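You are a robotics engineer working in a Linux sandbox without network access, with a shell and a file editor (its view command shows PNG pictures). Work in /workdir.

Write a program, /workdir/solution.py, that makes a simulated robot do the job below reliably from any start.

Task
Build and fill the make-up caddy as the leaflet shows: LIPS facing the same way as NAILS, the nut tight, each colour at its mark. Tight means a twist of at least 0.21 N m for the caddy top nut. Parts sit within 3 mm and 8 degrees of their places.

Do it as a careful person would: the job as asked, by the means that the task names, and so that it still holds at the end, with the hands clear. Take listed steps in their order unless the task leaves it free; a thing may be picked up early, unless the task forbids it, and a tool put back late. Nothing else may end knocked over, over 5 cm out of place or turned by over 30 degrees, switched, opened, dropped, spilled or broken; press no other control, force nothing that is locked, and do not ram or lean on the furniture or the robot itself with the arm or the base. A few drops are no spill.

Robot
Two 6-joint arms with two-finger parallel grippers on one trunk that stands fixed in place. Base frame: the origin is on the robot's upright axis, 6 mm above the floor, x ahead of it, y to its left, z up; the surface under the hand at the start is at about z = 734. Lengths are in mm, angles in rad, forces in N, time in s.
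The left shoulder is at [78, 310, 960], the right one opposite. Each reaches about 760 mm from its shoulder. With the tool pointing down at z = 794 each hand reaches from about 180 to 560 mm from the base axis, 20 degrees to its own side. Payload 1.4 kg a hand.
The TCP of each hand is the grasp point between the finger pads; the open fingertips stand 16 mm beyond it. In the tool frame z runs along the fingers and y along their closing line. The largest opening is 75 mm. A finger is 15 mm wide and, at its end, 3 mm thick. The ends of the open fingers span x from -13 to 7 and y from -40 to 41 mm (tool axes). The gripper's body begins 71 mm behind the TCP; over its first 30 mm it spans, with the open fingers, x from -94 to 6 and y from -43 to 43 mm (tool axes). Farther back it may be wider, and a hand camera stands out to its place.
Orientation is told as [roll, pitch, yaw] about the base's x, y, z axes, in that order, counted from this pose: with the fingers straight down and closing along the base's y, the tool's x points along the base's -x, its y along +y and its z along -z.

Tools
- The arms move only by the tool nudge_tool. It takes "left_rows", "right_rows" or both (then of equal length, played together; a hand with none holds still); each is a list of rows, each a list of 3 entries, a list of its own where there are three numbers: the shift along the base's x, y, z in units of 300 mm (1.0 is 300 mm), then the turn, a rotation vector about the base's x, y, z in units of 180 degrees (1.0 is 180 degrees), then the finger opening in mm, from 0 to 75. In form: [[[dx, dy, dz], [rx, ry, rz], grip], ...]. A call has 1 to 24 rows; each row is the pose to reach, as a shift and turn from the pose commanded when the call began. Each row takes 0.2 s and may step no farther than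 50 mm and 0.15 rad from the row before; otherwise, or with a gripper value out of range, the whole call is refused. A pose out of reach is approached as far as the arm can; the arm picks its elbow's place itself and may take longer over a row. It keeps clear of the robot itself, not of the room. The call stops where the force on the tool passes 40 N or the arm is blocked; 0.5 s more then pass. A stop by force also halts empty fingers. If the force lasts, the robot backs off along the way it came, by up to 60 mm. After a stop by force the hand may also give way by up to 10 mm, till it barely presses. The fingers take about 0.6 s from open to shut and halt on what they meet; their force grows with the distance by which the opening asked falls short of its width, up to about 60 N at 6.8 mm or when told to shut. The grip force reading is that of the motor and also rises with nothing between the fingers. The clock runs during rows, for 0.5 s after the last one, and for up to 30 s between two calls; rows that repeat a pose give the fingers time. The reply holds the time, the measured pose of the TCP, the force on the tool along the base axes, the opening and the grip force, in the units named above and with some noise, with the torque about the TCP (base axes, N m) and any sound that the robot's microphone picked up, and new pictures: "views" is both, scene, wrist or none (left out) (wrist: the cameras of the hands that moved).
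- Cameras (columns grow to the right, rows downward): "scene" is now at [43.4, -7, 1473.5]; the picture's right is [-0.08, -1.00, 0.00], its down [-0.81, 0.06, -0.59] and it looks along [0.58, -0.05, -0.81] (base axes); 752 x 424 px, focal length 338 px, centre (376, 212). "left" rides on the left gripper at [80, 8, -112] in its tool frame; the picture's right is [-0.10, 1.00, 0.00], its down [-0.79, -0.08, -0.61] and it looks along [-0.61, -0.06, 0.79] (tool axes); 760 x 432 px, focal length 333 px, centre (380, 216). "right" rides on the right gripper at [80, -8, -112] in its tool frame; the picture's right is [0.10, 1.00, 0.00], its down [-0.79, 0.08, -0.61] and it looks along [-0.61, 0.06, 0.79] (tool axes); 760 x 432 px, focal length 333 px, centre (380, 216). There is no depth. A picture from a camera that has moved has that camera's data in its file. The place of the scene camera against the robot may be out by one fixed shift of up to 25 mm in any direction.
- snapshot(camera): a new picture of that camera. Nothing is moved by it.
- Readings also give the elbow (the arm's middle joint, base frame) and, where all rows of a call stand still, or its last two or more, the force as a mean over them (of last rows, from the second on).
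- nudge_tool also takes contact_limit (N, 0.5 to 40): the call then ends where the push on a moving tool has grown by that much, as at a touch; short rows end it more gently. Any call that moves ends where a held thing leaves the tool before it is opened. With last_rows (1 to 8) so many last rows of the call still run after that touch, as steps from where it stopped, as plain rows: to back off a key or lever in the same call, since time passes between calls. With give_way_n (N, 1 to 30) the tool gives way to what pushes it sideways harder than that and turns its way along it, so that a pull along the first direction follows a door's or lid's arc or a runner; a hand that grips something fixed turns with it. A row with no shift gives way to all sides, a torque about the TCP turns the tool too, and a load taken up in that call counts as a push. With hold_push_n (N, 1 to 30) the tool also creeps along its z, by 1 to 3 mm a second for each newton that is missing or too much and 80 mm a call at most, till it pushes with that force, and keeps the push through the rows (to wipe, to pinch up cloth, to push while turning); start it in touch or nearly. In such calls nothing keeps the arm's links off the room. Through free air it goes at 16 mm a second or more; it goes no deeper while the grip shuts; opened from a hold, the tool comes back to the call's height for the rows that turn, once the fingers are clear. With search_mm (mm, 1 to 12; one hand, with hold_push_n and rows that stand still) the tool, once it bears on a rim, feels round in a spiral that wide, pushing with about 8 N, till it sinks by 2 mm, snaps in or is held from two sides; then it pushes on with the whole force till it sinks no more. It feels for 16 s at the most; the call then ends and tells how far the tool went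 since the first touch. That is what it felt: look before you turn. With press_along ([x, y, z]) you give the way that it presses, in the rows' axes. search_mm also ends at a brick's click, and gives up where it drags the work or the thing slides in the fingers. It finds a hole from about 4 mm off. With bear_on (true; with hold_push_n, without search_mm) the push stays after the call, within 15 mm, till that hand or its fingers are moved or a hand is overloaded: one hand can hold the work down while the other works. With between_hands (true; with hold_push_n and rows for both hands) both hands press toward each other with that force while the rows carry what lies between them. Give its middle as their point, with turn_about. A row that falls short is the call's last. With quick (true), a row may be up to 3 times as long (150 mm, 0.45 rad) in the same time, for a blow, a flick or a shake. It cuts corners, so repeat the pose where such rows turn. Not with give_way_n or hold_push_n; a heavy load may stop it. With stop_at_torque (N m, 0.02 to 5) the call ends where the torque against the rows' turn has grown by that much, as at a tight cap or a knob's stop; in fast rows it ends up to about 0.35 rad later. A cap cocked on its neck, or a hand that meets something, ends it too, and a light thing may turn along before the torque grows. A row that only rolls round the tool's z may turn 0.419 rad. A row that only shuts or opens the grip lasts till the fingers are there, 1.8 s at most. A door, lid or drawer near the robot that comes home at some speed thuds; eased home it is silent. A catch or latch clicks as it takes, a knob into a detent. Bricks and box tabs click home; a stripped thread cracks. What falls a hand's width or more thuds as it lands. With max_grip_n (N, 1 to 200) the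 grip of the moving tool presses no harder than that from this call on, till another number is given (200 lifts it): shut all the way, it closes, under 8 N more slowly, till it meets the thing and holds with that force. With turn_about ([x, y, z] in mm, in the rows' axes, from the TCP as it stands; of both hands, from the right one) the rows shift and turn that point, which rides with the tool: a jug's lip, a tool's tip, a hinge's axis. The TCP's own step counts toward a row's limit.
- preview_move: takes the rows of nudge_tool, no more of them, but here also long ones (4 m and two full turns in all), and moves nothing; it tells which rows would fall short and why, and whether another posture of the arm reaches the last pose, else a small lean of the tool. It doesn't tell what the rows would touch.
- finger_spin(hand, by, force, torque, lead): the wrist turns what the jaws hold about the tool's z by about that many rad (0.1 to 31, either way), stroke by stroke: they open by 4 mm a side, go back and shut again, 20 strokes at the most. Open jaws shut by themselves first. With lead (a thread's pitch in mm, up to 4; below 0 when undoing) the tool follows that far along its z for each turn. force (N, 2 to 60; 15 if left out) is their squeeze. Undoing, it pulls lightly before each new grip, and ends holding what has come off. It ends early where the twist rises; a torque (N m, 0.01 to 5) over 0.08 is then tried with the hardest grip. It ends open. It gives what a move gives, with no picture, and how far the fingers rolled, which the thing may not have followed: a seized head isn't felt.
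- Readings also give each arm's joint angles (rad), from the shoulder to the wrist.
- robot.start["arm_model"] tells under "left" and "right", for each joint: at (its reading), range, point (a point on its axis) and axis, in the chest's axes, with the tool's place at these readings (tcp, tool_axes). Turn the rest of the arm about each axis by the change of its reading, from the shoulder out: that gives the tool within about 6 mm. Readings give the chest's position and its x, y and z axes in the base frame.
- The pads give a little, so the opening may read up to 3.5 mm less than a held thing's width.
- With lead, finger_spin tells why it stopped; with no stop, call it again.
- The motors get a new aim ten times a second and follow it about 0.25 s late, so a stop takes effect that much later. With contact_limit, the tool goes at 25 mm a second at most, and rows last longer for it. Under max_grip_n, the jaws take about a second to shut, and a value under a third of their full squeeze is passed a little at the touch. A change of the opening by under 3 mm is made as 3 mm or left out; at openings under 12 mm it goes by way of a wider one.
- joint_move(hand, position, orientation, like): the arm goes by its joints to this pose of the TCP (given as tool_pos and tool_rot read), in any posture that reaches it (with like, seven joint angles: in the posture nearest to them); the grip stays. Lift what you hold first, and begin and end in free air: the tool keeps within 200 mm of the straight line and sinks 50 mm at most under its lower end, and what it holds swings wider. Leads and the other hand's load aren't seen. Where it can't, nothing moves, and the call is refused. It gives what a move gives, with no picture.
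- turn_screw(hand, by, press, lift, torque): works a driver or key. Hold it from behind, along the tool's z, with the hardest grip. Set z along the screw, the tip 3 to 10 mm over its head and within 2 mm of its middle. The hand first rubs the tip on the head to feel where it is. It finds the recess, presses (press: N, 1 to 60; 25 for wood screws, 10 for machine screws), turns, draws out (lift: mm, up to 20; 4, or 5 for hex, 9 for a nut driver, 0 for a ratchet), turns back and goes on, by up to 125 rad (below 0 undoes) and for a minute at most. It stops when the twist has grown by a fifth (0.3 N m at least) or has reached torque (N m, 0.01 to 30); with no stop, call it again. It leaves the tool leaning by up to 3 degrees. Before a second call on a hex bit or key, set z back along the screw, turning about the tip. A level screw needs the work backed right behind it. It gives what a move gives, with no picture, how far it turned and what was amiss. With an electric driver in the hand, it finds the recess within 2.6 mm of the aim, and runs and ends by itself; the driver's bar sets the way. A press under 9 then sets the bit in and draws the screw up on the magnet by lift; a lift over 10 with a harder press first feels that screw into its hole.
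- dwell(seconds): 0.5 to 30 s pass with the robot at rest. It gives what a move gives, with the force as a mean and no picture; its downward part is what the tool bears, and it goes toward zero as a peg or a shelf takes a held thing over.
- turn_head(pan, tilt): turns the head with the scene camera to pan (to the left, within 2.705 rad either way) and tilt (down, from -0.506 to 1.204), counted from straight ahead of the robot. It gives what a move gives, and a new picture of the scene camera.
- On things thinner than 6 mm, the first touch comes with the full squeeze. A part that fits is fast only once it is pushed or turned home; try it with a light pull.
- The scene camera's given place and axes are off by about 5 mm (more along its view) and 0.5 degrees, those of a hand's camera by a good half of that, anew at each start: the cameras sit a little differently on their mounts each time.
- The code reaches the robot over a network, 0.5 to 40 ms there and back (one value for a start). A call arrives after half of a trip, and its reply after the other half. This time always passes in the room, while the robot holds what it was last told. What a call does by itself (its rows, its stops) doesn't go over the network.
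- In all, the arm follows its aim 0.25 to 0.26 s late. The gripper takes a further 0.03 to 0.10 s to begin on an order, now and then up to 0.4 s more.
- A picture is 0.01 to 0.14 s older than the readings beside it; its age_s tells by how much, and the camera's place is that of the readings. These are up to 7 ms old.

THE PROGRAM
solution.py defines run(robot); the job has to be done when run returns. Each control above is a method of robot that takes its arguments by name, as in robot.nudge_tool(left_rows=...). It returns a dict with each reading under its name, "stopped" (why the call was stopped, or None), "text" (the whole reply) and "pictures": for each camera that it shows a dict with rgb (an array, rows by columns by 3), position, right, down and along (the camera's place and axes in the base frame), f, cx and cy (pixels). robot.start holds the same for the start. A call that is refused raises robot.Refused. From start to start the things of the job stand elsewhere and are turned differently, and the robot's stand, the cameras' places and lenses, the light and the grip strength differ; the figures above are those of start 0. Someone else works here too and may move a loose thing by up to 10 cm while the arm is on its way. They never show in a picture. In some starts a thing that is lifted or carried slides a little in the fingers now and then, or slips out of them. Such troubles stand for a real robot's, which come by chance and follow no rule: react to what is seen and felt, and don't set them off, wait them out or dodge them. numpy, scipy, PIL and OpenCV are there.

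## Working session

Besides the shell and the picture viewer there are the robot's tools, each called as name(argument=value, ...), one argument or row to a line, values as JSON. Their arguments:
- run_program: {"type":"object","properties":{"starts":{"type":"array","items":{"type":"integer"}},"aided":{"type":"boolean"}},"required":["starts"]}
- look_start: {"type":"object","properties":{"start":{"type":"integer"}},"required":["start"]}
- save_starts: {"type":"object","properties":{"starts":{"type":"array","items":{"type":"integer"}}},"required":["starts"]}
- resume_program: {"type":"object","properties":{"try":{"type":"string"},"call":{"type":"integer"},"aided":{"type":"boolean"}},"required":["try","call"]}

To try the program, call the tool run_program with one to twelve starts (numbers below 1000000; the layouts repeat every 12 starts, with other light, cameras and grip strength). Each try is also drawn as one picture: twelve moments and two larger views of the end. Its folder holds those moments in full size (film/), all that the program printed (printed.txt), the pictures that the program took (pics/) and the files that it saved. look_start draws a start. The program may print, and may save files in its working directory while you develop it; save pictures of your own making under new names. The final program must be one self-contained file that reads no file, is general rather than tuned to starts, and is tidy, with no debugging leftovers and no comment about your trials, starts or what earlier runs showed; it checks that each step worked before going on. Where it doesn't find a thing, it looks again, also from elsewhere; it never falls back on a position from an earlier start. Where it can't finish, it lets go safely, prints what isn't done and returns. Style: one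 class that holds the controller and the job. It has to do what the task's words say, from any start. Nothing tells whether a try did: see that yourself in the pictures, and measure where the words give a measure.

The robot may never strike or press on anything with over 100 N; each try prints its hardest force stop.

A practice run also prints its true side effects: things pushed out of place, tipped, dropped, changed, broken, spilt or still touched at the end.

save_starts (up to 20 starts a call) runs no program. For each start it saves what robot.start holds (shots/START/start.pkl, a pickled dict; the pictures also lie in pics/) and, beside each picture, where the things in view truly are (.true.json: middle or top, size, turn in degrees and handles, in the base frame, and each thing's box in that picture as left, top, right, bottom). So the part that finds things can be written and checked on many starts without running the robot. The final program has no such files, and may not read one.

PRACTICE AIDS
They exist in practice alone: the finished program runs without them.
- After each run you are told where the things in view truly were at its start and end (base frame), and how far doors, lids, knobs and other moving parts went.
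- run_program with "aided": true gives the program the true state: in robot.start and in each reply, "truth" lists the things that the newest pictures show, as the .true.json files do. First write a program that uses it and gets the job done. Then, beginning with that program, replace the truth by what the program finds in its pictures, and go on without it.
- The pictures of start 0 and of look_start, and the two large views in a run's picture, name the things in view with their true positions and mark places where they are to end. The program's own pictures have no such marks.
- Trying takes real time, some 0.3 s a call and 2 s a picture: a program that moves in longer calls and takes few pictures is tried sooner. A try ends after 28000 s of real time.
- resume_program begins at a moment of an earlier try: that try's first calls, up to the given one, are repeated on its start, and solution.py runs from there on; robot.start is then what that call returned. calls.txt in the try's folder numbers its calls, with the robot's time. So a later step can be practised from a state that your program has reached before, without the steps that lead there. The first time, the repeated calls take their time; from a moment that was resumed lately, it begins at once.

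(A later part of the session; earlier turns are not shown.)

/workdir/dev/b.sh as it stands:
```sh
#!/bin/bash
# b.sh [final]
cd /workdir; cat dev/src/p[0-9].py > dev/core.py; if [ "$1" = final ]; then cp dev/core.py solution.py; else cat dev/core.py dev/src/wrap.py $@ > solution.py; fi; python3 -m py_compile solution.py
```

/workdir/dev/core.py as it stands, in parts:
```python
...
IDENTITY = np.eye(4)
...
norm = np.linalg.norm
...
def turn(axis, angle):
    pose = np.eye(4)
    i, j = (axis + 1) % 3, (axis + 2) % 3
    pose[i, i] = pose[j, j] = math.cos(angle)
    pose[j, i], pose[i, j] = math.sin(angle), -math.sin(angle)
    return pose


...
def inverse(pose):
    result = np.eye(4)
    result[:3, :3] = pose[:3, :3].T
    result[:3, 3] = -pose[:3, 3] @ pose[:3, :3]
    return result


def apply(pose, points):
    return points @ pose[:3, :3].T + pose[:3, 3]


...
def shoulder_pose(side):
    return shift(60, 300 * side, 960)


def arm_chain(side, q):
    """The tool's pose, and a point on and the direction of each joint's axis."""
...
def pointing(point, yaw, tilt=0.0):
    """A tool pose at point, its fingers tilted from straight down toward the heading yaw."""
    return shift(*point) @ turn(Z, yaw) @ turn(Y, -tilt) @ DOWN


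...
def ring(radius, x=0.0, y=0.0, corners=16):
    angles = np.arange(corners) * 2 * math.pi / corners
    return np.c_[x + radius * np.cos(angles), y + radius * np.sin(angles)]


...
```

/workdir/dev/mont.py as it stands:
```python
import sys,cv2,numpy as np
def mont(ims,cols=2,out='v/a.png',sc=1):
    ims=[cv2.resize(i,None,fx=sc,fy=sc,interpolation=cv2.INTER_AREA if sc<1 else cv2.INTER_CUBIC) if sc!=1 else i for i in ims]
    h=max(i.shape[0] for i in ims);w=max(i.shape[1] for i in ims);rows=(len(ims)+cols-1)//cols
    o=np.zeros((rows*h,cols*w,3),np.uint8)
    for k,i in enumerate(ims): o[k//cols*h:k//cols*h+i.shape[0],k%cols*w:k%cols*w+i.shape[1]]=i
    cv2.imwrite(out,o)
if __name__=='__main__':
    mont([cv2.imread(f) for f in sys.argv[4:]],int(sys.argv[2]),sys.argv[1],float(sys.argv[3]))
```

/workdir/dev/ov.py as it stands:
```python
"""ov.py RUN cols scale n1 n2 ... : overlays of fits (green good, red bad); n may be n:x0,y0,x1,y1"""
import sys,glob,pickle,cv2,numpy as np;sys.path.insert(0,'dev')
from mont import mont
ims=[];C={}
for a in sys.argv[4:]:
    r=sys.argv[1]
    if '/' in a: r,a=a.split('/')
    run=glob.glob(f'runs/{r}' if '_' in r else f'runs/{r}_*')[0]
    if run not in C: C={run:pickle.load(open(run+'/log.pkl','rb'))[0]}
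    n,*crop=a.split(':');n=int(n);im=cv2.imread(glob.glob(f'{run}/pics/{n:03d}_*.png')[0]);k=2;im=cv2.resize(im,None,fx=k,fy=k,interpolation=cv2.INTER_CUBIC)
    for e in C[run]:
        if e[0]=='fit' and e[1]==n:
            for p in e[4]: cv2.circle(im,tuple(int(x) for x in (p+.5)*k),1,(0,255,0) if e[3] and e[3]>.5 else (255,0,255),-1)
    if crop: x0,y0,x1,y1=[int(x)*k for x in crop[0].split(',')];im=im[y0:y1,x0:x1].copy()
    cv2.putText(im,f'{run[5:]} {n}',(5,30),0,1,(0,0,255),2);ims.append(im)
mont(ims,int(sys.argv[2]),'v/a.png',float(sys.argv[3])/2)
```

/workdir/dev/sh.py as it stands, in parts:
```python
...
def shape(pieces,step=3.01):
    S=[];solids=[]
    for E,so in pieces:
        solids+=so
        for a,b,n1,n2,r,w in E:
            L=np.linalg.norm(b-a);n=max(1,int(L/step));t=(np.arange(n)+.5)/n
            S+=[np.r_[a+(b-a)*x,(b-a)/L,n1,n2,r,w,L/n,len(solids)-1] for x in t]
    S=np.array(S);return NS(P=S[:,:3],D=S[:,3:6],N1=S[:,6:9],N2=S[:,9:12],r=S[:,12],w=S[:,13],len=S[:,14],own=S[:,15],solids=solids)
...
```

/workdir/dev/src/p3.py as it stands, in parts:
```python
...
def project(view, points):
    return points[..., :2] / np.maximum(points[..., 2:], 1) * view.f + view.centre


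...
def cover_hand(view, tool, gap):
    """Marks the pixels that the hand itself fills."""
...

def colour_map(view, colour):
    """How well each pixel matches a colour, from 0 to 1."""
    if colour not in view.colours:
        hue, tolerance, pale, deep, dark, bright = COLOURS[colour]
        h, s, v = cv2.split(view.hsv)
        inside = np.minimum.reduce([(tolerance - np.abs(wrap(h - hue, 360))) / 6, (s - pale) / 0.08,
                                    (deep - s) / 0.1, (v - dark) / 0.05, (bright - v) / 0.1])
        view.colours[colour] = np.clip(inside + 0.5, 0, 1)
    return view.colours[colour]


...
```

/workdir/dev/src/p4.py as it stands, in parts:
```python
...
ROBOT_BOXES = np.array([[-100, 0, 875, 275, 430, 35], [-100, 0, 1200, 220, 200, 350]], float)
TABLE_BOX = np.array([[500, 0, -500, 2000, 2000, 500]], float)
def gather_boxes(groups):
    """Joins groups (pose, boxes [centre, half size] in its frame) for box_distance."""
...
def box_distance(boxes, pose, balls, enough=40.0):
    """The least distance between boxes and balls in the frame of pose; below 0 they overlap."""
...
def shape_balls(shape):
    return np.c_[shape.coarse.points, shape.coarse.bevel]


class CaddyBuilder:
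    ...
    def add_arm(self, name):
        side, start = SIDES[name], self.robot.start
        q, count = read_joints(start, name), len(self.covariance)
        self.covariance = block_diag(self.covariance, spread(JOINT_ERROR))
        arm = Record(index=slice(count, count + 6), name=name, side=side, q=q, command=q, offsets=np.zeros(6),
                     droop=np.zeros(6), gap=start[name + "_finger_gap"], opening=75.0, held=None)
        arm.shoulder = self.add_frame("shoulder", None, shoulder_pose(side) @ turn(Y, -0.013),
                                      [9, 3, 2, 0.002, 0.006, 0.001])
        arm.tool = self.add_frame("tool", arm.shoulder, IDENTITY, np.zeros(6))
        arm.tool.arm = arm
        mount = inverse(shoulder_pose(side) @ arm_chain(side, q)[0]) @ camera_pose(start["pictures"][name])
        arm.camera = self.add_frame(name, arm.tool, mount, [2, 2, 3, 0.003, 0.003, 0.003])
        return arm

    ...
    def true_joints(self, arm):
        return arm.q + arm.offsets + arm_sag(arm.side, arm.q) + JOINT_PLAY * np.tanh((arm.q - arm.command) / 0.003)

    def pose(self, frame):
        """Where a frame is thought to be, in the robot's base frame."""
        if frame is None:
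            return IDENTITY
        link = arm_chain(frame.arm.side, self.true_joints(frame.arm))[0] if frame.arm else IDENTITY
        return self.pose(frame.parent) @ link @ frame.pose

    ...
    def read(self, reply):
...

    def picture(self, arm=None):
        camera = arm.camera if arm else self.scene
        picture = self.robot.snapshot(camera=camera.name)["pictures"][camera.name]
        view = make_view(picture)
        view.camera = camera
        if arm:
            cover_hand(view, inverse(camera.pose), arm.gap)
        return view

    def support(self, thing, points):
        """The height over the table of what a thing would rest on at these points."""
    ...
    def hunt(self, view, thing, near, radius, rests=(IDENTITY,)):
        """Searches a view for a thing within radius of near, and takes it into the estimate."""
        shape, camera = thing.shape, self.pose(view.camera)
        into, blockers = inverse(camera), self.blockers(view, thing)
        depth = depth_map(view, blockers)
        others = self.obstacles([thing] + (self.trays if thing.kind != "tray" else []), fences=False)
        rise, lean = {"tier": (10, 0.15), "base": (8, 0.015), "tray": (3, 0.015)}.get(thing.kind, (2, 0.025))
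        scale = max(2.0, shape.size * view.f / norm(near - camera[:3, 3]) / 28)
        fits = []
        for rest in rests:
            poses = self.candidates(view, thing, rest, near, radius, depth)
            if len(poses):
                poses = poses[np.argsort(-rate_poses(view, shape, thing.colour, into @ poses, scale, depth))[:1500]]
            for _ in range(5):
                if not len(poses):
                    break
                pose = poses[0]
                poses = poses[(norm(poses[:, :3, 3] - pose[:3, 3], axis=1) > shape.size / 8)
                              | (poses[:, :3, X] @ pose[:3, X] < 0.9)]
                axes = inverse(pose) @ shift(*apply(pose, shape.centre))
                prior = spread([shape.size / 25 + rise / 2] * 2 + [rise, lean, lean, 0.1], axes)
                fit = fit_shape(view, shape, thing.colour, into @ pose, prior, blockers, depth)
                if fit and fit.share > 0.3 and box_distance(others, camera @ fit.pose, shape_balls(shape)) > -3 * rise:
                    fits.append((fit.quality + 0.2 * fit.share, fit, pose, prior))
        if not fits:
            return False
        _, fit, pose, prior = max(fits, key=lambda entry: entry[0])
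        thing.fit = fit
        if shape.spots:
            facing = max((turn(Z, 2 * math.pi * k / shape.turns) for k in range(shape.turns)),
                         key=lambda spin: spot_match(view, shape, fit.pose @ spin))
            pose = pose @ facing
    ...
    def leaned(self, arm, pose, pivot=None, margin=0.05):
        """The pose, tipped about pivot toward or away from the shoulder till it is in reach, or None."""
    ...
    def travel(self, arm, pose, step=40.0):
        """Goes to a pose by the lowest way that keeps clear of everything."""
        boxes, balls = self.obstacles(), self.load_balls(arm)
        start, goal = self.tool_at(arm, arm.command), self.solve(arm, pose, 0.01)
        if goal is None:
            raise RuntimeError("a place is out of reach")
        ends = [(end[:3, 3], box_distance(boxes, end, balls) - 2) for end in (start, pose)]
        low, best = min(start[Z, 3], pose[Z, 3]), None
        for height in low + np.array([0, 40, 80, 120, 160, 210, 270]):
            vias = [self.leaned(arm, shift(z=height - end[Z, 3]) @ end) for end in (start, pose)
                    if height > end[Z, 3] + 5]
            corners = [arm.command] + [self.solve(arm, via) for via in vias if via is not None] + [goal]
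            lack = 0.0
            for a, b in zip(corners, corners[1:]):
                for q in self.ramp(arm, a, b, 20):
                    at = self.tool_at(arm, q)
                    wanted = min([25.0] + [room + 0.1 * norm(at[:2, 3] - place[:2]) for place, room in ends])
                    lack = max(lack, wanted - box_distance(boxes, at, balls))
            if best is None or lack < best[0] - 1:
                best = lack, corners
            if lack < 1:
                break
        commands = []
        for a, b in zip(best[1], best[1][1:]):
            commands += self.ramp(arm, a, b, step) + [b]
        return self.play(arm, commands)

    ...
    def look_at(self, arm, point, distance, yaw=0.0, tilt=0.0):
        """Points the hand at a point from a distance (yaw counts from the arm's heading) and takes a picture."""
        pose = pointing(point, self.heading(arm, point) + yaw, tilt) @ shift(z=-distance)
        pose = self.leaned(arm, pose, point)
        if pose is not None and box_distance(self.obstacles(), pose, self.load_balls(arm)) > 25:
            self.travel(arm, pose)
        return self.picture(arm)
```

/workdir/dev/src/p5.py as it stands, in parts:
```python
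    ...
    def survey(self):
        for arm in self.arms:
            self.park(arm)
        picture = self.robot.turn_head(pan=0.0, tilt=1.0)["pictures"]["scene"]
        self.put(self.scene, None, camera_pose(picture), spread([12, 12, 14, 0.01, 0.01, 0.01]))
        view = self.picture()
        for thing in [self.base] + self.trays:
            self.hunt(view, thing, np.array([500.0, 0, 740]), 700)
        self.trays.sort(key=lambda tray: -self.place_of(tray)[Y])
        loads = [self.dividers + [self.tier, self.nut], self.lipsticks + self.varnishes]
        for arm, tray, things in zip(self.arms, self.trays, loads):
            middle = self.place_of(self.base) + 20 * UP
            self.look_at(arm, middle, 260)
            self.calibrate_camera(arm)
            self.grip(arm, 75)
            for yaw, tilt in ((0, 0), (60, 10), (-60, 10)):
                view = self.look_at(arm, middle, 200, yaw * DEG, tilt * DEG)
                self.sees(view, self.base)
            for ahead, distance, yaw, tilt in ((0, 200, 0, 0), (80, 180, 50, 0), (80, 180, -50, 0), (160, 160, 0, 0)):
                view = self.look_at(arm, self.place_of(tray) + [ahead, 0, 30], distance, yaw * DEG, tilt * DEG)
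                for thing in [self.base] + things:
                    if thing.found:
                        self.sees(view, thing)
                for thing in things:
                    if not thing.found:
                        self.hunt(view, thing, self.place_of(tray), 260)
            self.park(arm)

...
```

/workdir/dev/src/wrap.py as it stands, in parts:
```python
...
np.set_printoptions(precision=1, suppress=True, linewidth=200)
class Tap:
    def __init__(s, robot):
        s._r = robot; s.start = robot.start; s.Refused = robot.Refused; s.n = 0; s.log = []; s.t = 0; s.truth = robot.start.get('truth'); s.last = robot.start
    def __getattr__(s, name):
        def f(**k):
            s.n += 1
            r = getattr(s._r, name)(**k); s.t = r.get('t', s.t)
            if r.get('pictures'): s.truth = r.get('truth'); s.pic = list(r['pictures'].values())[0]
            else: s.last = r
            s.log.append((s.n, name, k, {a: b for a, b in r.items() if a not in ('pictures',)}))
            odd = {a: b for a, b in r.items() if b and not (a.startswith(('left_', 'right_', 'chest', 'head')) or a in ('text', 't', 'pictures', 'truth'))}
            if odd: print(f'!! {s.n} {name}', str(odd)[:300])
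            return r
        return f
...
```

View /workdir/runs/008_start1/film.png

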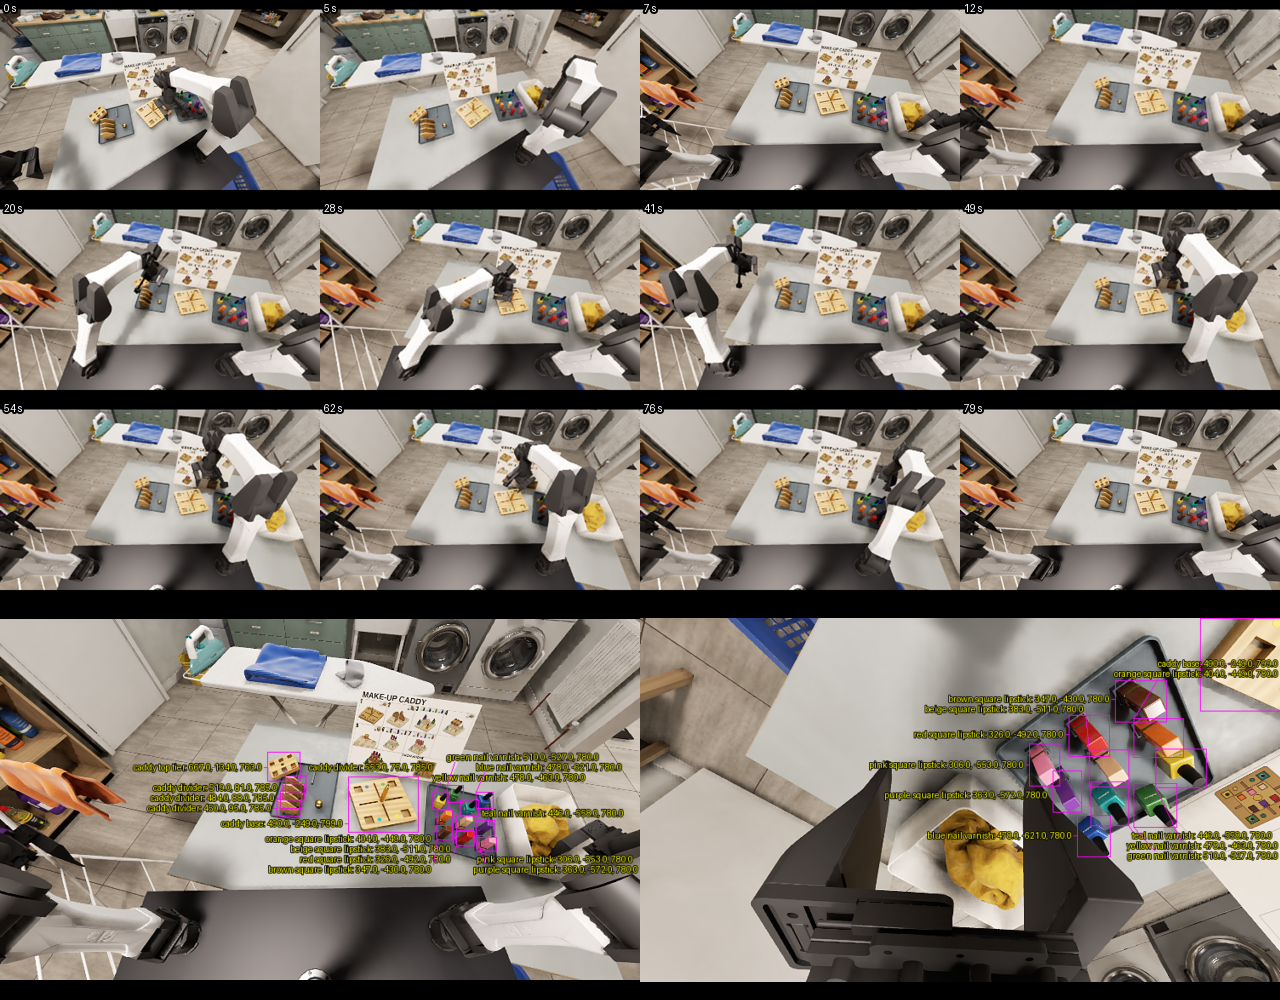

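```bash
cd /workdir; grep -v '!!' runs/008_start0/printed.txt | head -48 | cut -c1-90; python3 dev/ov.py 008_start0 2 1.3 45:100,0,700,300 47:100,0,700,300 22:100,0,700,300 24:100,0,700,300
```

```text
[4 t6]   . s base             q0.98 e0.98 p0.94 sh1.00 s0.9 d6.3 r16.1 
[4 t6] hunt base True 0.98 [526.9 -43.4 738.8] yaw -16.1 tilt 0.0
[4 t6]   . s tray             q0.80 e0.94 p0.56 sh1.00 s1.0 d26.4 r1.5 
[4 t6] hunt tray True 0.8 [ 521.3 -353.2  744.2] yaw 88.6 tilt 0.3
[4 t6]   . s tray             q0.80 e0.94 p0.56 sh1.00 s0.9 d8.8 r8.6 
[4 t6] hunt tray True 0.8 [ 521.8 -352.8  744. ] yaw 88.6 tilt 0.3
[8 t14]   . l tool             q0.95 e0.96 p1.00 sh1.00 s2.0 d5.6 r0.1 
[10 t15]   . l tool             q0.92 e0.93 p1.00 sh1.00 s1.9 d0.1 r0.2 
[12 t17]   . l tool             q0.93 e0.94 p1.00 sh1.00 s1.1 d0.1 r0.1 
[15 t19]   . l base             q0.96 e0.97 p0.93 sh0.80 s1.2 d19.4 r0.9 
[17 t22]   . l base             q0.96 e0.97 p0.88 sh0.83 s1.3 d0.8 r0.1 
[19 t26]   . l base             q0.96 e0.96 p0.98 sh0.72 s1.1 d0.9 r0.1 
[21 t28]   . l divider          q0.44 e0.69 p0.95 sh0.61 s7.8 d6.7 r9.9 BAD
[21 t28] hunt divider False 0.44 
[21 t28]   . l divider          q0.44 e0.69 p0.95 sh0.61 s7.8 d6.7 r9.9 BAD
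[21 t28] hunt divider False 0.44 
[21 t28]   . l divider          q0.44 e0.69 p0.95 sh0.61 s7.8 d6.7 r9.9 BAD
[21 t28] hunt divider False 0.44 
[21 t28]   . l divider          q0.44 e0.69 p0.95 sh0.61 s7.8 d6.7 r9.9 BAD
[21 t28] hunt divider False 0.44 
[21 t28] hunt tier False 0.35 
[21 t28]   . l nut              q0.72 e0.73 p0.95 sh0.89 s0.6 d2.3 r10.3 
[21 t28] hunt nut True 0.72 [ 573.8 -275.5  742.6] yaw 20.3 tilt 0.3
[23 t32]   . l base             q0.98 e0.98 p0.84 sh0.15 s0.9 d1.5 r0.2 
[23 t32]   . l nut              q0.49 e0.50 p0.99 sh1.00 s1.2 d1.8 r1.3 BAD
[23 t32]   . l divider          q0.55 e0.55 p0.86 sh0.65 s0.5 d13.2 r5.2 
[23 t32] hunt divider True 0.55 [ 729.7 -167.4  736.1] yaw -35.2 tilt 0.1
[23 t32]   . l divider          q0.56 e0.56 p0.85 sh0.65 s0.7 d15.4 r5.6 
[23 t32] hunt divider True 0.56 [ 731.9 -167.5  736. ] yaw -35.6 tilt 0.2
[23 t32]   . l divider          q0.53 e0.53 p0.81 sh0.68 s0.7 d4.1 r4.0 
[23 t32] hunt divider True 0.53 [ 720.7 -167.7  736. ] yaw -34.0 tilt 0.2
[23 t32]   . l divider          q0.52 e0.52 p0.81 sh0.68 s0.5 d3.6 r3.8 
[23 t32] hunt divider True 0.52 [ 720.3 -167.8  736. ] yaw -33.8 tilt 0.1
[23 t32] hunt tier False 0.45 
[25 t38]   . l nut              q0.37 e0.40 p0.98 sh1.00 s2.4 d4.4 r0.3 BAD
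[25 t38] hunt tier False 0.71 
[26 t38]   . l nut              q0.43 e0.43 p0.95 sh1.00 s0.9 d1.7 r0.6 BAD
[26 t38] hunt tier False 0.72 
[32 t53]   . r tool             q0.94 e0.96 p1.00 sh1.00 s1.8 d3.0 r0.2 
[34 t55]   . r tool             q0.93 e0.93 p1.00 sh1.00 s0.4 d0.0 r0.0 
[36 t56]   . r tool             q0.96 e0.97 p1.00 sh1.00 s1.4 d0.2 r0.1 
[39 t58]   . r base             q0.80 e0.96 p0.55 sh0.91 s1.2 d23.3 r3.2 
[41 t61]   . r base             q0.89 e0.92 p0.85 sh0.78 s2.6 d0.7 r0.3 
[43 t65]   . r base             q0.91 e0.92 p0.95 sh0.74 s1.6 d1.3 r0.3 
[45 t68]   . r base             q0.91 e0.93 p0.70 sh0.54 s2.3 d4.6 r0.3 
[45 t68]   . r brown lipstick   q0.52 e0.53 p0.88 sh0.89 s1.0 d1.1 r4.7 
[45 t68] hunt brown lipstick True 0.52 [ 481.5 -288.7  743.6] yaw 5.3 tilt 0.4
[45 t68]   . r purple lipstick  q0.90 e0.92 p0.98 sh1.00 s2.1 d1.3 r2.8 Traceback (most recent call last):
  File "/workdir/dev/ov.py", line 10, in <module>
    n,*crop=a.split(':');n=int(n);im=cv2.imread(glob.glob(f'{run}/pics/{n:03d}_*.png')[0]);k=2;im=cv2.resize(im,None,fx=k,fy=k,interpolation=cv2.INTER_CUBIC)
                                                ~~~~~~~~~~~~~~~~~~~~~~~~~~~~~~~~~~~~~~^^^
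IndexError: list index out of range
```

View /workdir/v/a.png

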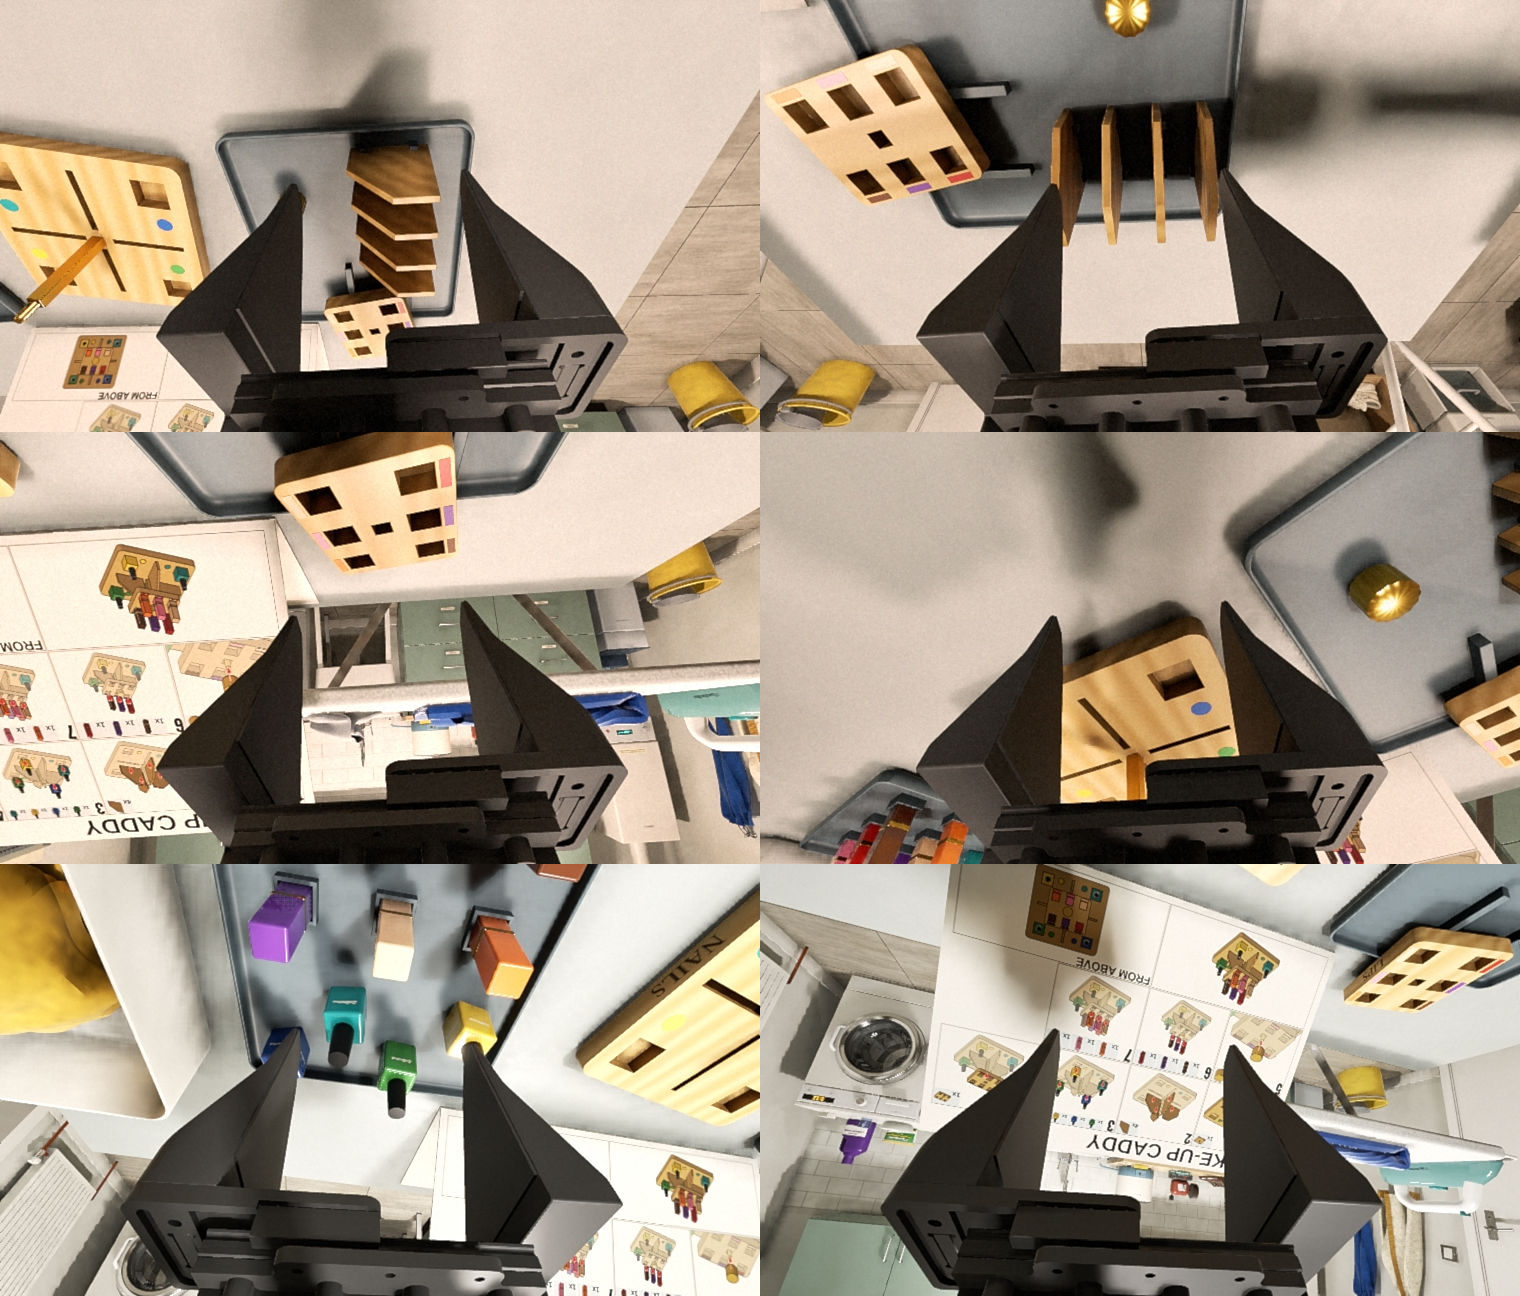

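```bash
cd /workdir && cat > dev/ed.py <<'EOF'
import re
def sub(f,a,b,n=1):
    p='/workdir/dev/src/'+f+'.py';s=open(p).read();assert s.count(a)>=1,(f,'MISSING',a[:80]);assert n==0 or s.count(a)==n,(f,s.count(a),a[:80]);open(p,'w').write(s.replace(a,b))
def fn(f,new):
    """replace the def with the same name and indent"""
    p='/workdir/dev/src/'+f+'.py';s=open(p).read();new=new.strip('\n');m=re.match(r'( *)def (\w+)\(',new);ind,name=m.groups()
    a=re.search(r'^'+ind+'def '+name+r'\(',s,re.M).start();e=re.compile(r'\n+(?= {0,%d}[^ \n])|\n*\Z'%len(ind)).search(s,a+1).start()
    open(p,'w').write(s[:a]+new+s[e:])
def rm(f,name,ind='    '):
    p='/workdir/dev/src/'+f+'.py';s=open(p).read()
    a=re.search(r'^'+ind+'def '+name+r'\(',s,re.M).start();e=re.compile(r'\n+(?= {0,%d}[^ \n])|\n*\Z'%len(ind)).search(s,a+1).end()
    open(p,'w').write(s[:a]+s[e:])
EOF
sed -i 's/^ims=\[\];C={}/import os\nif os.path.exists("v\/a.png"): os.remove("v\/a.png")\nims=[];C={}/' dev/ov.py
cd dev && python3 - <<'EOF'
from ed import *
sub('wrap',"if odd: print(f'!! {s.n} {name}', str(odd)[:300])","if odd: print(f'!! {s.n} {name}', str(odd)[:300], file=OUT)")
sub('wrap',"a.startswith(('left_', 'right_', 'chest', 'head')) or","a.startswith(('left_', 'right_', 'chest', 'head', 'stops so', 'stopped in')) or 'joints allow' in a or")
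sub('wrap',"*a)\n    def picture","*a, file=OUT)\n    def picture")
sub('wrap',"class Tap:","OUT = open('out.txt', 'w', buffering=1)\nclass Tap:")
fn('p4','''
    def obstacles(self, arm=None, without=()):
        """Boxes round all that is known, the other arm included."""
        groups = [(IDENTITY, ROBOT_BOXES), (self.pose(self.table), TABLE_BOX)]
        for thing in self.things:
            if thing.found and not thing.parent.arm and thing not in without:
                groups.append((self.pose(thing), thing.shape.boxes))
        if arm:
            balls = self.arm_balls(self.other(arm))
            groups.append((IDENTITY, np.c_[balls, balls[:, 3], balls[:, 3]]))
        return gather_boxes(groups)

    def other(self, arm):
        return self.arms[arm is self.arms[0]]

    def arm_balls(self, arm):
        """A whole arm, roughly, as balls in the base frame."""
        tool, joints, _ = arm_chain(arm.side, self.true_joints(arm))
        hand = np.array([[0, 0, -10, 42], [-42, 0, -75, 62], [-44, 0, -130, 48], [75, 0, -125, 36]])
        links = np.vstack([np.linspace(a, b, 6) for a, b in zip(joints[1:3], joints[2:4])] + [joints[4]])
        points = apply(arm.shoulder.pose, np.vstack([apply(tool, hand[:, :3]), links]))
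        return np.c_[points, np.r_[hand[:, 3], np.full(len(links), 48)]]
''')
fn('p4','''
    def park(self, arm, heading=None):
        """Folds an arm up. It stays over the work area, since nothing is known of the room beside it."""
        heading = arm.rest if heading is None else heading
        place = apply(shoulder_pose(arm.side) @ turn(Z, heading), np.array([205, 0, 50]))
        self.travel(arm, self.leaned(arm, pointing(place, heading)))
''')
sub('p4',"opening=75.0, held=None)","opening=75.0, held=None,\n                     rest=side * max(0.0, -q[0]))")
sub('p4',"boxes, balls = self.obstacles(), self","boxes, balls = self.obstacles(arm), self")
sub('p4',"box_distance(self.obstacles(), pose","box_distance(self.obstacles(arm), pose")
sub('p4','''others = self.obstacles([thing] + (self.trays if thing.kind != "tray" else []), fences=False)''','''others = self.obstacles(without=[thing] + self.trays)
        twins = [apply(self.pose(twin), shape.centre) for twin in self.things
                 if twin.found and twin.kind == thing.kind and twin is not thing]''')
sub('p4','''                if fit and fit.share > 0.3 and box_distance(others, camera @ fit.pose, shape_balls(shape)) > -3 * rise:
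''','''                if (fit and fit.share > 0.3 and box_distance(others, camera @ fit.pose, shape_balls(shape)) > -3 * rise
                        and all(norm(apply(camera @ fit.pose, shape.centre) - twin) > shape.size / 5 for twin in twins)):
''')
sub('p4','''            cover_hand(view, inverse(camera.pose), arm.gap)
''','''            cover_hand(view, inverse(camera.pose), arm.gap)
        for other in [self.other(arm)] if arm else self.arms:
            cover_balls(view, inverse(self.pose(camera)), self.arm_balls(other))
''')
sub('p3','def colour_map(','''def cover_balls(view, pose, balls):
    for centre, radius in zip(apply(pose, balls[:, :3]), balls[:, 3]):
        if centre[Z] > 2 * radius:
            across = np.linalg.svd(centre[None])[2][1:]
            cv2.fillConvexPoly(view.covered, project(view, centre + ring(radius) @ across).astype(np.int32), 1)


def colour_map(''')
sub('p5',"((0, 200, 0, 0), (80, 180, 50, 0), (80, 180, -50, 0), (160, 160, 0, 0))","((-50, 200, 0, 0), (-30, 160, 45, 10), (-30, 160, -45, 10), (60, 160, 30, 10), (60, 160, -30, 10), (150, 160, 0, 0))")
EOF
cd .. && dev/b.sh
```

```text
(no output)
```

run_program(
  starts=[0,1,4,8,9,10],
)

```text
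start 0: the program ran to its end; ended at 75 s after 54 calls; force stops 0; side effects: none; picture: runs/009_start0/film.png
truly, at the start (base frame, mm): caddy base middle [544.0, -30.0, 796.0], turned -16.0 degrees; caddy divider middle [478.0, 287.0, 782.0], turned -93.0 degrees; caddy divider middle [513.0, 286.0, 782.0], turned -93.0 degrees; caddy divider middle [548.0, 284.0, 782.0], turned -93.0 degrees; caddy divider middle [583.0, 283.0, 782.0], turned -93.0 degrees; teal nail varnish middle [584.0, -369.0, 777.0], turned -83.0 degrees; yellow nail varnish middle [586.0, -269.0, 777.0], turned -103.0 degrees; blue nail varnish middle [633.0, -420.0, 777.0], turned -76.0 degrees; green nail varnish middle [635.0, -320.0, 777.0], turned -96.0 degrees; caddy top tier middle [720.0, 246.0, 761.0], turned 9.0 degrees; beige square lipstick middle [510.0, -342.0, 777.0], turned -91.0 degrees; pink square lipstick middle [448.0, -406.0, 777.0], turned -91.0 degrees; orange square lipstick middle [511.0, -277.0, 777.0], turned -91.0 degrees; red square lipstick middle [450.0, -341.0, 777.0], turned -91.0 degrees; purple square lipstick middle [508.0, -407.0, 777.0], turned -91.0 degrees; brown square lipstick middle [451.0, -276.0, 777.0], turned -91.0 degrees
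truly, at the end (base frame, mm): caddy base middle [544.0, -30.0, 796.0], turned -16.0 degrees; caddy divider middle [478.0, 287.0, 782.0], turned -93.0 degrees; caddy divider middle [513.0, 286.0, 782.0], turned -93.0 degrees; caddy divider middle [548.0, 284.0, 782.0], turned -93.0 degrees; caddy divider middle [583.0, 283.0, 782.0], turned -93.0 degrees; teal nail varnish middle [584.0, -369.0, 777.0], turned -83.0 degrees; yellow nail varnish middle [586.0, -269.0, 777.0], turned -103.0 degrees; blue nail varnish middle [633.0, -420.0, 777.0], turned -76.0 degrees; green nail varnish middle [635.0, -320.0, 777.0], turned -96.0 degrees; caddy top tier middle [720.0, 246.0, 761.0], turned 9.0 degrees; beige square lipstick middle [510.0, -342.0, 777.0], turned -91.0 degrees; pink square lipstick middle [448.0, -406.0, 777.0], turned -91.0 degrees; orange square lipstick middle [511.0, -277.0, 777.0], turned -91.0 degrees; red square lipstick middle [450.0, -341.0, 777.0], turned -91.0 degrees; purple square lipstick middle [508.0, -407.0, 777.0], turned -91.0 degrees; brown square lipstick middle [451.0, -276.0, 777.0], turned -91.0 degrees

start 1: the program ran to its end; ended at 71 s after 54 calls; force stops 0; side effects: none; picture: runs/009_start1/film.png
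truly, at the start (base frame, mm): caddy base middle [490.0, -249.0, 799.0], turned -79.0 degrees; caddy divider middle [450.0, 95.0, 785.0], turned -101.0 degrees; caddy divider middle [484.0, 88.0, 785.0], turned -101.0 degrees; caddy divider middle [519.0, 81.0, 785.0], turned -101.0 degrees; caddy divider middle [553.0, 75.0, 785.0], turned -101.0 degrees; teal nail varnish middle [446.0, -558.0, 780.0], turned -100.0 degrees; yellow nail varnish middle [478.0, -463.0, 780.0], turned -120.0 degrees; blue nail varnish middle [478.0, -621.0, 780.0], turned -93.0 degrees; green nail varnish middle [510.0, -527.0, 780.0], turned -113.0 degrees; caddy top tier middle [667.0, 134.0, 763.0], turned 110.0 degrees; beige square lipstick middle [383.0, -511.0, 780.0], turned -108.0 degrees; pink square lipstick middle [306.0, -553.0, 780.0], turned -108.0 degrees; orange square lipstick middle [404.0, -449.0, 780.0], turned -108.0 degrees; red square lipstick middle [326.0, -492.0, 780.0], turned -108.0 degrees; purple square lipstick middle [363.0, -572.0, 780.0], turned -108.0 degrees; brown square lipstick middle [347.0, -430.0, 780.0], turned -108.0 degrees
truly, at the end (base frame, mm): caddy base middle [490.0, -249.0, 799.0], turned -79.0 degrees; caddy divider middle [450.0, 95.0, 785.0], turned -101.0 degrees; caddy divider middle [484.0, 88.0, 785.0], turned -101.0 degrees; caddy divider middle [519.0, 81.0, 785.0], turned -101.0 degrees; caddy divider middle [553.0, 75.0, 785.0], turned -101.0 degrees; teal nail varnish middle [446.0, -558.0, 780.0], turned -100.0 degrees; yellow nail varnish middle [478.0, -463.0, 780.0], turned -120.0 degrees; blue nail varnish middle [478.0, -621.0, 780.0], turned -93.0 degrees; green nail varnish middle [510.0, -527.0, 780.0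], turned -113.0 degrees; caddy top tier middle [667.0, 134.0, 763.0], turned 110.0 degrees; beige square lipstick middle [383.0, -511.0, 780.0], turned -108.0 degrees; pink square lipstick middle [306.0, -553.0, 780.0], turned -108.0 degrees; orange square lipstick middle [404.0, -449.0, 780.0], turned -108.0 degrees; red square lipstick middle [326.0, -492.0, 780.0], turned -108.0 degrees; purple square lipstick middle [363.0, -572.0, 780.0], turned -108.0 degrees; brown square lipstick middle [347.0, -430.0, 780.0], turned -108.0 degrees

start 4: the program ran to its end; ended at 72 s after 54 calls; force stops 0; side effects: none; picture: runs/009_start4/film.png
truly, at the start (base frame, mm): caddy base middle [505.0, -37.0, 792.0], turned -107.0 degrees; caddy divider middle [407.0, 276.0, 779.0], turned -83.0 degrees; caddy divider middle [441.0, 280.0, 779.0], turned -83.0 degrees; caddy divider middle [476.0, 284.0, 779.0], turned -83.0 degrees; caddy divider middle [511.0, 288.0, 779.0], turned -83.0 degrees; teal nail varnish middle [632.0, -347.0, 773.0], turned -77.0 degrees; yellow nail varnish middle [623.0, -248.0, 773.0], turned -97.0 degrees; blue nail varnish middle [686.0, -392.0, 773.0], turned -70.0 degrees; green nail varnish middle [677.0, -293.0, 773.0], turned -90.0 degrees; caddy top tier middle [622.0, 367.0, 757.0], turned 28.0 degrees; beige square lipstick middle [555.0, -329.0, 773.0], turned -85.0 degrees; pink square lipstick middle [501.0, -399.0, 773.0], turned -85.0 degrees; orange square lipstick middle [549.0, -264.0, 773.0], turned -85.0 degrees; red square lipstick middle [495.0, -334.0, 773.0], turned -85.0 degrees; purple square lipstick middle [561.0, -394.0, 773.0], turned -85.0 degrees; brown square lipstick middle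 [489.0, -270.0, 773.0], turned -85.0 degrees
truly, at the end (base frame, mm): caddy base middle [505.0, -37.0, 792.0], turned -107.0 degrees; caddy divider middle [407.0, 276.0, 779.0], turned -83.0 degrees; caddy divider middle [441.0, 280.0, 779.0], turned -83.0 degrees; caddy divider middle [476.0, 284.0, 779.0], turned -83.0 degrees; caddy divider middle [511.0, 288.0, 779.0], turned -83.0 degrees; teal nail varnish middle [632.0, -347.0, 773.0], turned -77.0 degrees; yellow nail varnish middle [623.0, -248.0, 773.0], turned -97.0 degrees; blue nail varnish middle [686.0, -392.0, 773.0], turned -70.0 degrees; green nail varnish middle [677.0, -293.0, 773.0], turned -90.0 degrees; caddy top tier middle [622.0, 367.0, 757.0], turned 28.0 degrees; beige square lipstick middle [555.0, -329.0, 773.0], turned -85.0 degrees; pink square lipstick middle [501.0, -399.0, 773.0], turned -85.0 degrees; orange square lipstick middle [549.0, -264.0, 773.0], turned -85.0 degrees; red square lipstick middle [495.0, -334.0, 773.0], turned -85.0 degrees; purple square lipstick middle [561.0, -394.0, 773.0], turned -85.0 degrees; brown square lipstick middle [489.0, -270.0, 773.0], turned -85.0 degrees

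start 8: the program ran to its end; ended at 74 s after 54 calls; force stops 0; side effects: none; picture: runs/009_start8/film.png
truly, at the start (base frame, mm): caddy base middle [484.0, -96.0, 801.0], turned 124.0 degrees; caddy divider middle [442.0, 240.0, 787.0], turned -88.0 degrees; caddy divider middle [477.0, 241.0, 787.0], turned -88.0 degrees; caddy divider middle [512.0, 243.0, 787.0], turned -88.0 degrees; caddy divider middle [547.0, 244.0, 787.0], turned -88.0 degrees; teal nail varnish middle [605.0, -402.0, 781.0], turned -83.0 degrees; yellow nail varnish middle [607.0, -302.0, 781.0], turned -103.0 degrees; blue nail varnish middle [654.0, -453.0, 781.0], turned -76.0 degrees; green nail varnish middle [656.0, -353.0, 781.0], turned -96.0 degrees; caddy top tier middle [692.0, 198.0, 765.0], turned -179.0 degrees; beige square lipstick middle [531.0, -376.0, 781.0], turned -91.0 degrees; pink square lipstick middle [469.0, -439.0, 781.0], turned -91.0 degrees; orange square lipstick middle [532.0, -311.0, 781.0], turned -91.0 degrees; red square lipstick middle [471.0, -374.0, 781.0], turned -91.0 degrees; purple square lipstick middle [529.0, -441.0, 781.0], turned -91.0 degrees; brown square lipstick middle [472.0, -309.0, 781.0], turned -91.0 degrees
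truly, at the end (base frame, mm): caddy base middle [484.0, -96.0, 801.0], turned 124.0 degrees; caddy divider middle [442.0, 240.0, 787.0], turned -88.0 degrees; caddy divider middle [477.0, 241.0, 787.0], turned -88.0 degrees; caddy divider middle [512.0, 243.0, 787.0], turned -88.0 degrees; caddy divider middle [547.0, 244.0, 787.0], turned -88.0 degrees; teal nail varnish middle [605.0, -402.0, 781.0], turned -83.0 degrees; yellow nail varnish middle [607.0, -302.0, 781.0], turned -103.0 degrees; blue nail varnish middle [654.0, -453.0, 781.0], turned -76.0 degrees; green nail varnish middle [656.0, -353.0, 781.0], turned -96.0 degrees; caddy top tier middle [692.0, 198.0, 765.0], turned -179.0 degrees; beige square lipstick middle [531.0, -376.0, 781.0], turned -91.0 degrees; pink square lipstick middle [469.0, -439.0, 781.0], turned -91.0 degrees; orange square lipstick middle [532.0, -311.0, 781.0], turned -91.0 degrees; red square lipstick middle [471.0, -374.0, 781.0], turned -91.0 degrees; purple square lipstick middle [529.0, -441.0, 781.0], turned -91.0 degrees; brown square lipstick middle [472.0, -309.0, 781.0], turned -91.0 degrees

start 9: the program ran to its end; ended at 81 s after 60 calls; force stops 0; side effects: none; picture: runs/009_start9/film.png
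truly, at the start (base frame, mm): caddy base middle [494.0, -59.0, 792.0], turned 109.0 degrees; caddy divider middle [343.0, 286.0, 779.0], turned -69.0 degrees; caddy divider middle [376.0, 299.0, 779.0], turned -69.0 degrees; caddy divider middle [409.0, 311.0, 779.0], turned -69.0 degrees; caddy divider middle [441.0, 324.0, 779.0], turned -69.0 degrees; teal nail varnish middle [643.0, -309.0, 773.0], turned -70.0 degrees; yellow nail varnish middle [623.0, -211.0, 773.0], turned -90.0 degrees; blue nail varnish middle [702.0, -347.0, 773.0], turned -63.0 degrees; green nail varnish middle [682.0, -249.0, 773.0], turned -83.0 degrees; caddy top tier middle [574.0, 205.0, 757.0], turned 14.0 degrees; beige square lipstick middle [565.0, -300.0, 773.0], turned -78.0 degrees; pink square lipstick middle [519.0, -375.0, 773.0], turned -78.0 degrees; orange square lipstick middle [551.0, -236.0, 773.0], turned -78.0 degrees; red square lipstick middle [506.0, -312.0, 773.0], turned -78.0 degrees; purple square lipstick middle [578.0, -363.0, 773.0], turned -78.0 degrees; brown square lipstick middle [493.0, -248.0, 773.0], turned -78.0 degrees
truly, at the end (base frame, mm): caddy base middle [494.0, -59.0, 792.0], turned 109.0 degrees; caddy divider middle [343.0, 286.0, 779.0], turned -69.0 degrees; caddy divider middle [376.0, 299.0, 779.0], turned -69.0 degrees; caddy divider middle [409.0, 311.0, 779.0], turned -69.0 degrees; caddy divider middle [441.0, 324.0, 779.0], turned -69.0 degrees; teal nail varnish middle [643.0, -309.0, 773.0], turned -70.0 degrees; yellow nail varnish middle [623.0, -211.0, 773.0], turned -90.0 degrees; blue nail varnish middle [702.0, -347.0, 773.0], turned -63.0 degrees; green nail varnish middle [682.0, -249.0, 773.0], turned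 -83.0 degrees; caddy top tier middle [574.0, 205.0, 757.0], turned 14.0 degrees; beige square lipstick middle [565.0, -300.0, 773.0], turned -78.0 degrees; pink square lipstick middle [519.0, -375.0, 773.0], turned -78.0 degrees; orange square lipstick middle [551.0, -236.0, 773.0], turned -78.0 degrees; red square lipstick middle [506.0, -312.0, 773.0], turned -78.0 degrees; purple square lipstick middle [578.0, -363.0, 773.0], turned -78.0 degrees; brown square lipstick middle [493.0, -248.0, 773.0], turned -78.0 degrees

start 10: the program ran to its end; ended at 71 s after 54 calls; force stops 0; side effects: none; picture: runs/009_start10/film.png
truly, at the start (base frame, mm): caddy base middle [521.0, -185.0, 804.0], turned -1.0 degrees; caddy divider middle [441.0, 237.0, 790.0], turned -96.0 degrees; caddy divider middle [476.0, 234.0, 790.0], turned -96.0 degrees; caddy divider middle [510.0, 230.0, 790.0], turned -96.0 degrees; caddy divider middle [545.0, 227.0, 790.0], turned -96.0 degrees; teal nail varnish middle [542.0, -456.0, 784.0], turned -87.0 degrees; yellow nail varnish middle [551.0, -357.0, 784.0], turned -107.0 degrees; blue nail varnish middle [588.0, -510.0, 784.0], turned -80.0 degrees; green nail varnish middle [596.0, -411.0, 784.0], turned -100.0 degrees; caddy top tier middle [688.0, 189.0, 767.0], turned -178.0 degrees; beige square lipstick middle [469.0, -425.0, 784.0], turned -95.0 degrees; pink square lipstick middle [404.0, -484.0, 784.0], turned -95.0 degrees; orange square lipstick middle [475.0, -360.0, 784.0], turned -95.0 degrees; red square lipstick middle [410.0, -420.0, 784.0], turned -95.0 degrees; purple square lipstick middle [464.0, -490.0, 784.0], turned -95.0 degrees; brown square lipstick middle [415.0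, -355.0, 784.0], turned -95.0 degrees
truly, at the end (base frame, mm): caddy base middle [521.0, -185.0, 804.0], turned -1.0 degrees; caddy divider middle [441.0, 237.0, 790.0], turned -96.0 degrees; caddy divider middle [476.0, 234.0, 790.0], turned -96.0 degrees; caddy divider middle [510.0, 230.0, 790.0], turned -96.0 degrees; caddy divider middle [545.0, 227.0, 790.0], turned -96.0 degrees; teal nail varnish middle [542.0, -456.0, 784.0], turned -87.0 degrees; yellow nail varnish middle [551.0, -357.0, 784.0], turned -107.0 degrees; blue nail varnish middle [588.0, -510.0, 784.0], turned -80.0 degrees; green nail varnish middle [596.0, -411.0, 784.0], turned -100.0 degrees; caddy top tier middle [688.0, 189.0, 767.0], turned -178.0 degrees; beige square lipstick middle [469.0, -425.0, 784.0], turned -95.0 degrees; pink square lipstick middle [404.0, -484.0, 784.0], turned -95.0 degrees; orange square lipstick middle [475.0, -360.0, 784.0], turned -95.0 degrees; red square lipstick middle [410.0, -420.0, 784.0], turned -95.0 degrees; purple square lipstick middle [464.0, -490.0, 784.0], turned -95.0 degrees; brown square lipstick middle [415.0, -355.0, 784.0], turned -95.0 degrees
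```

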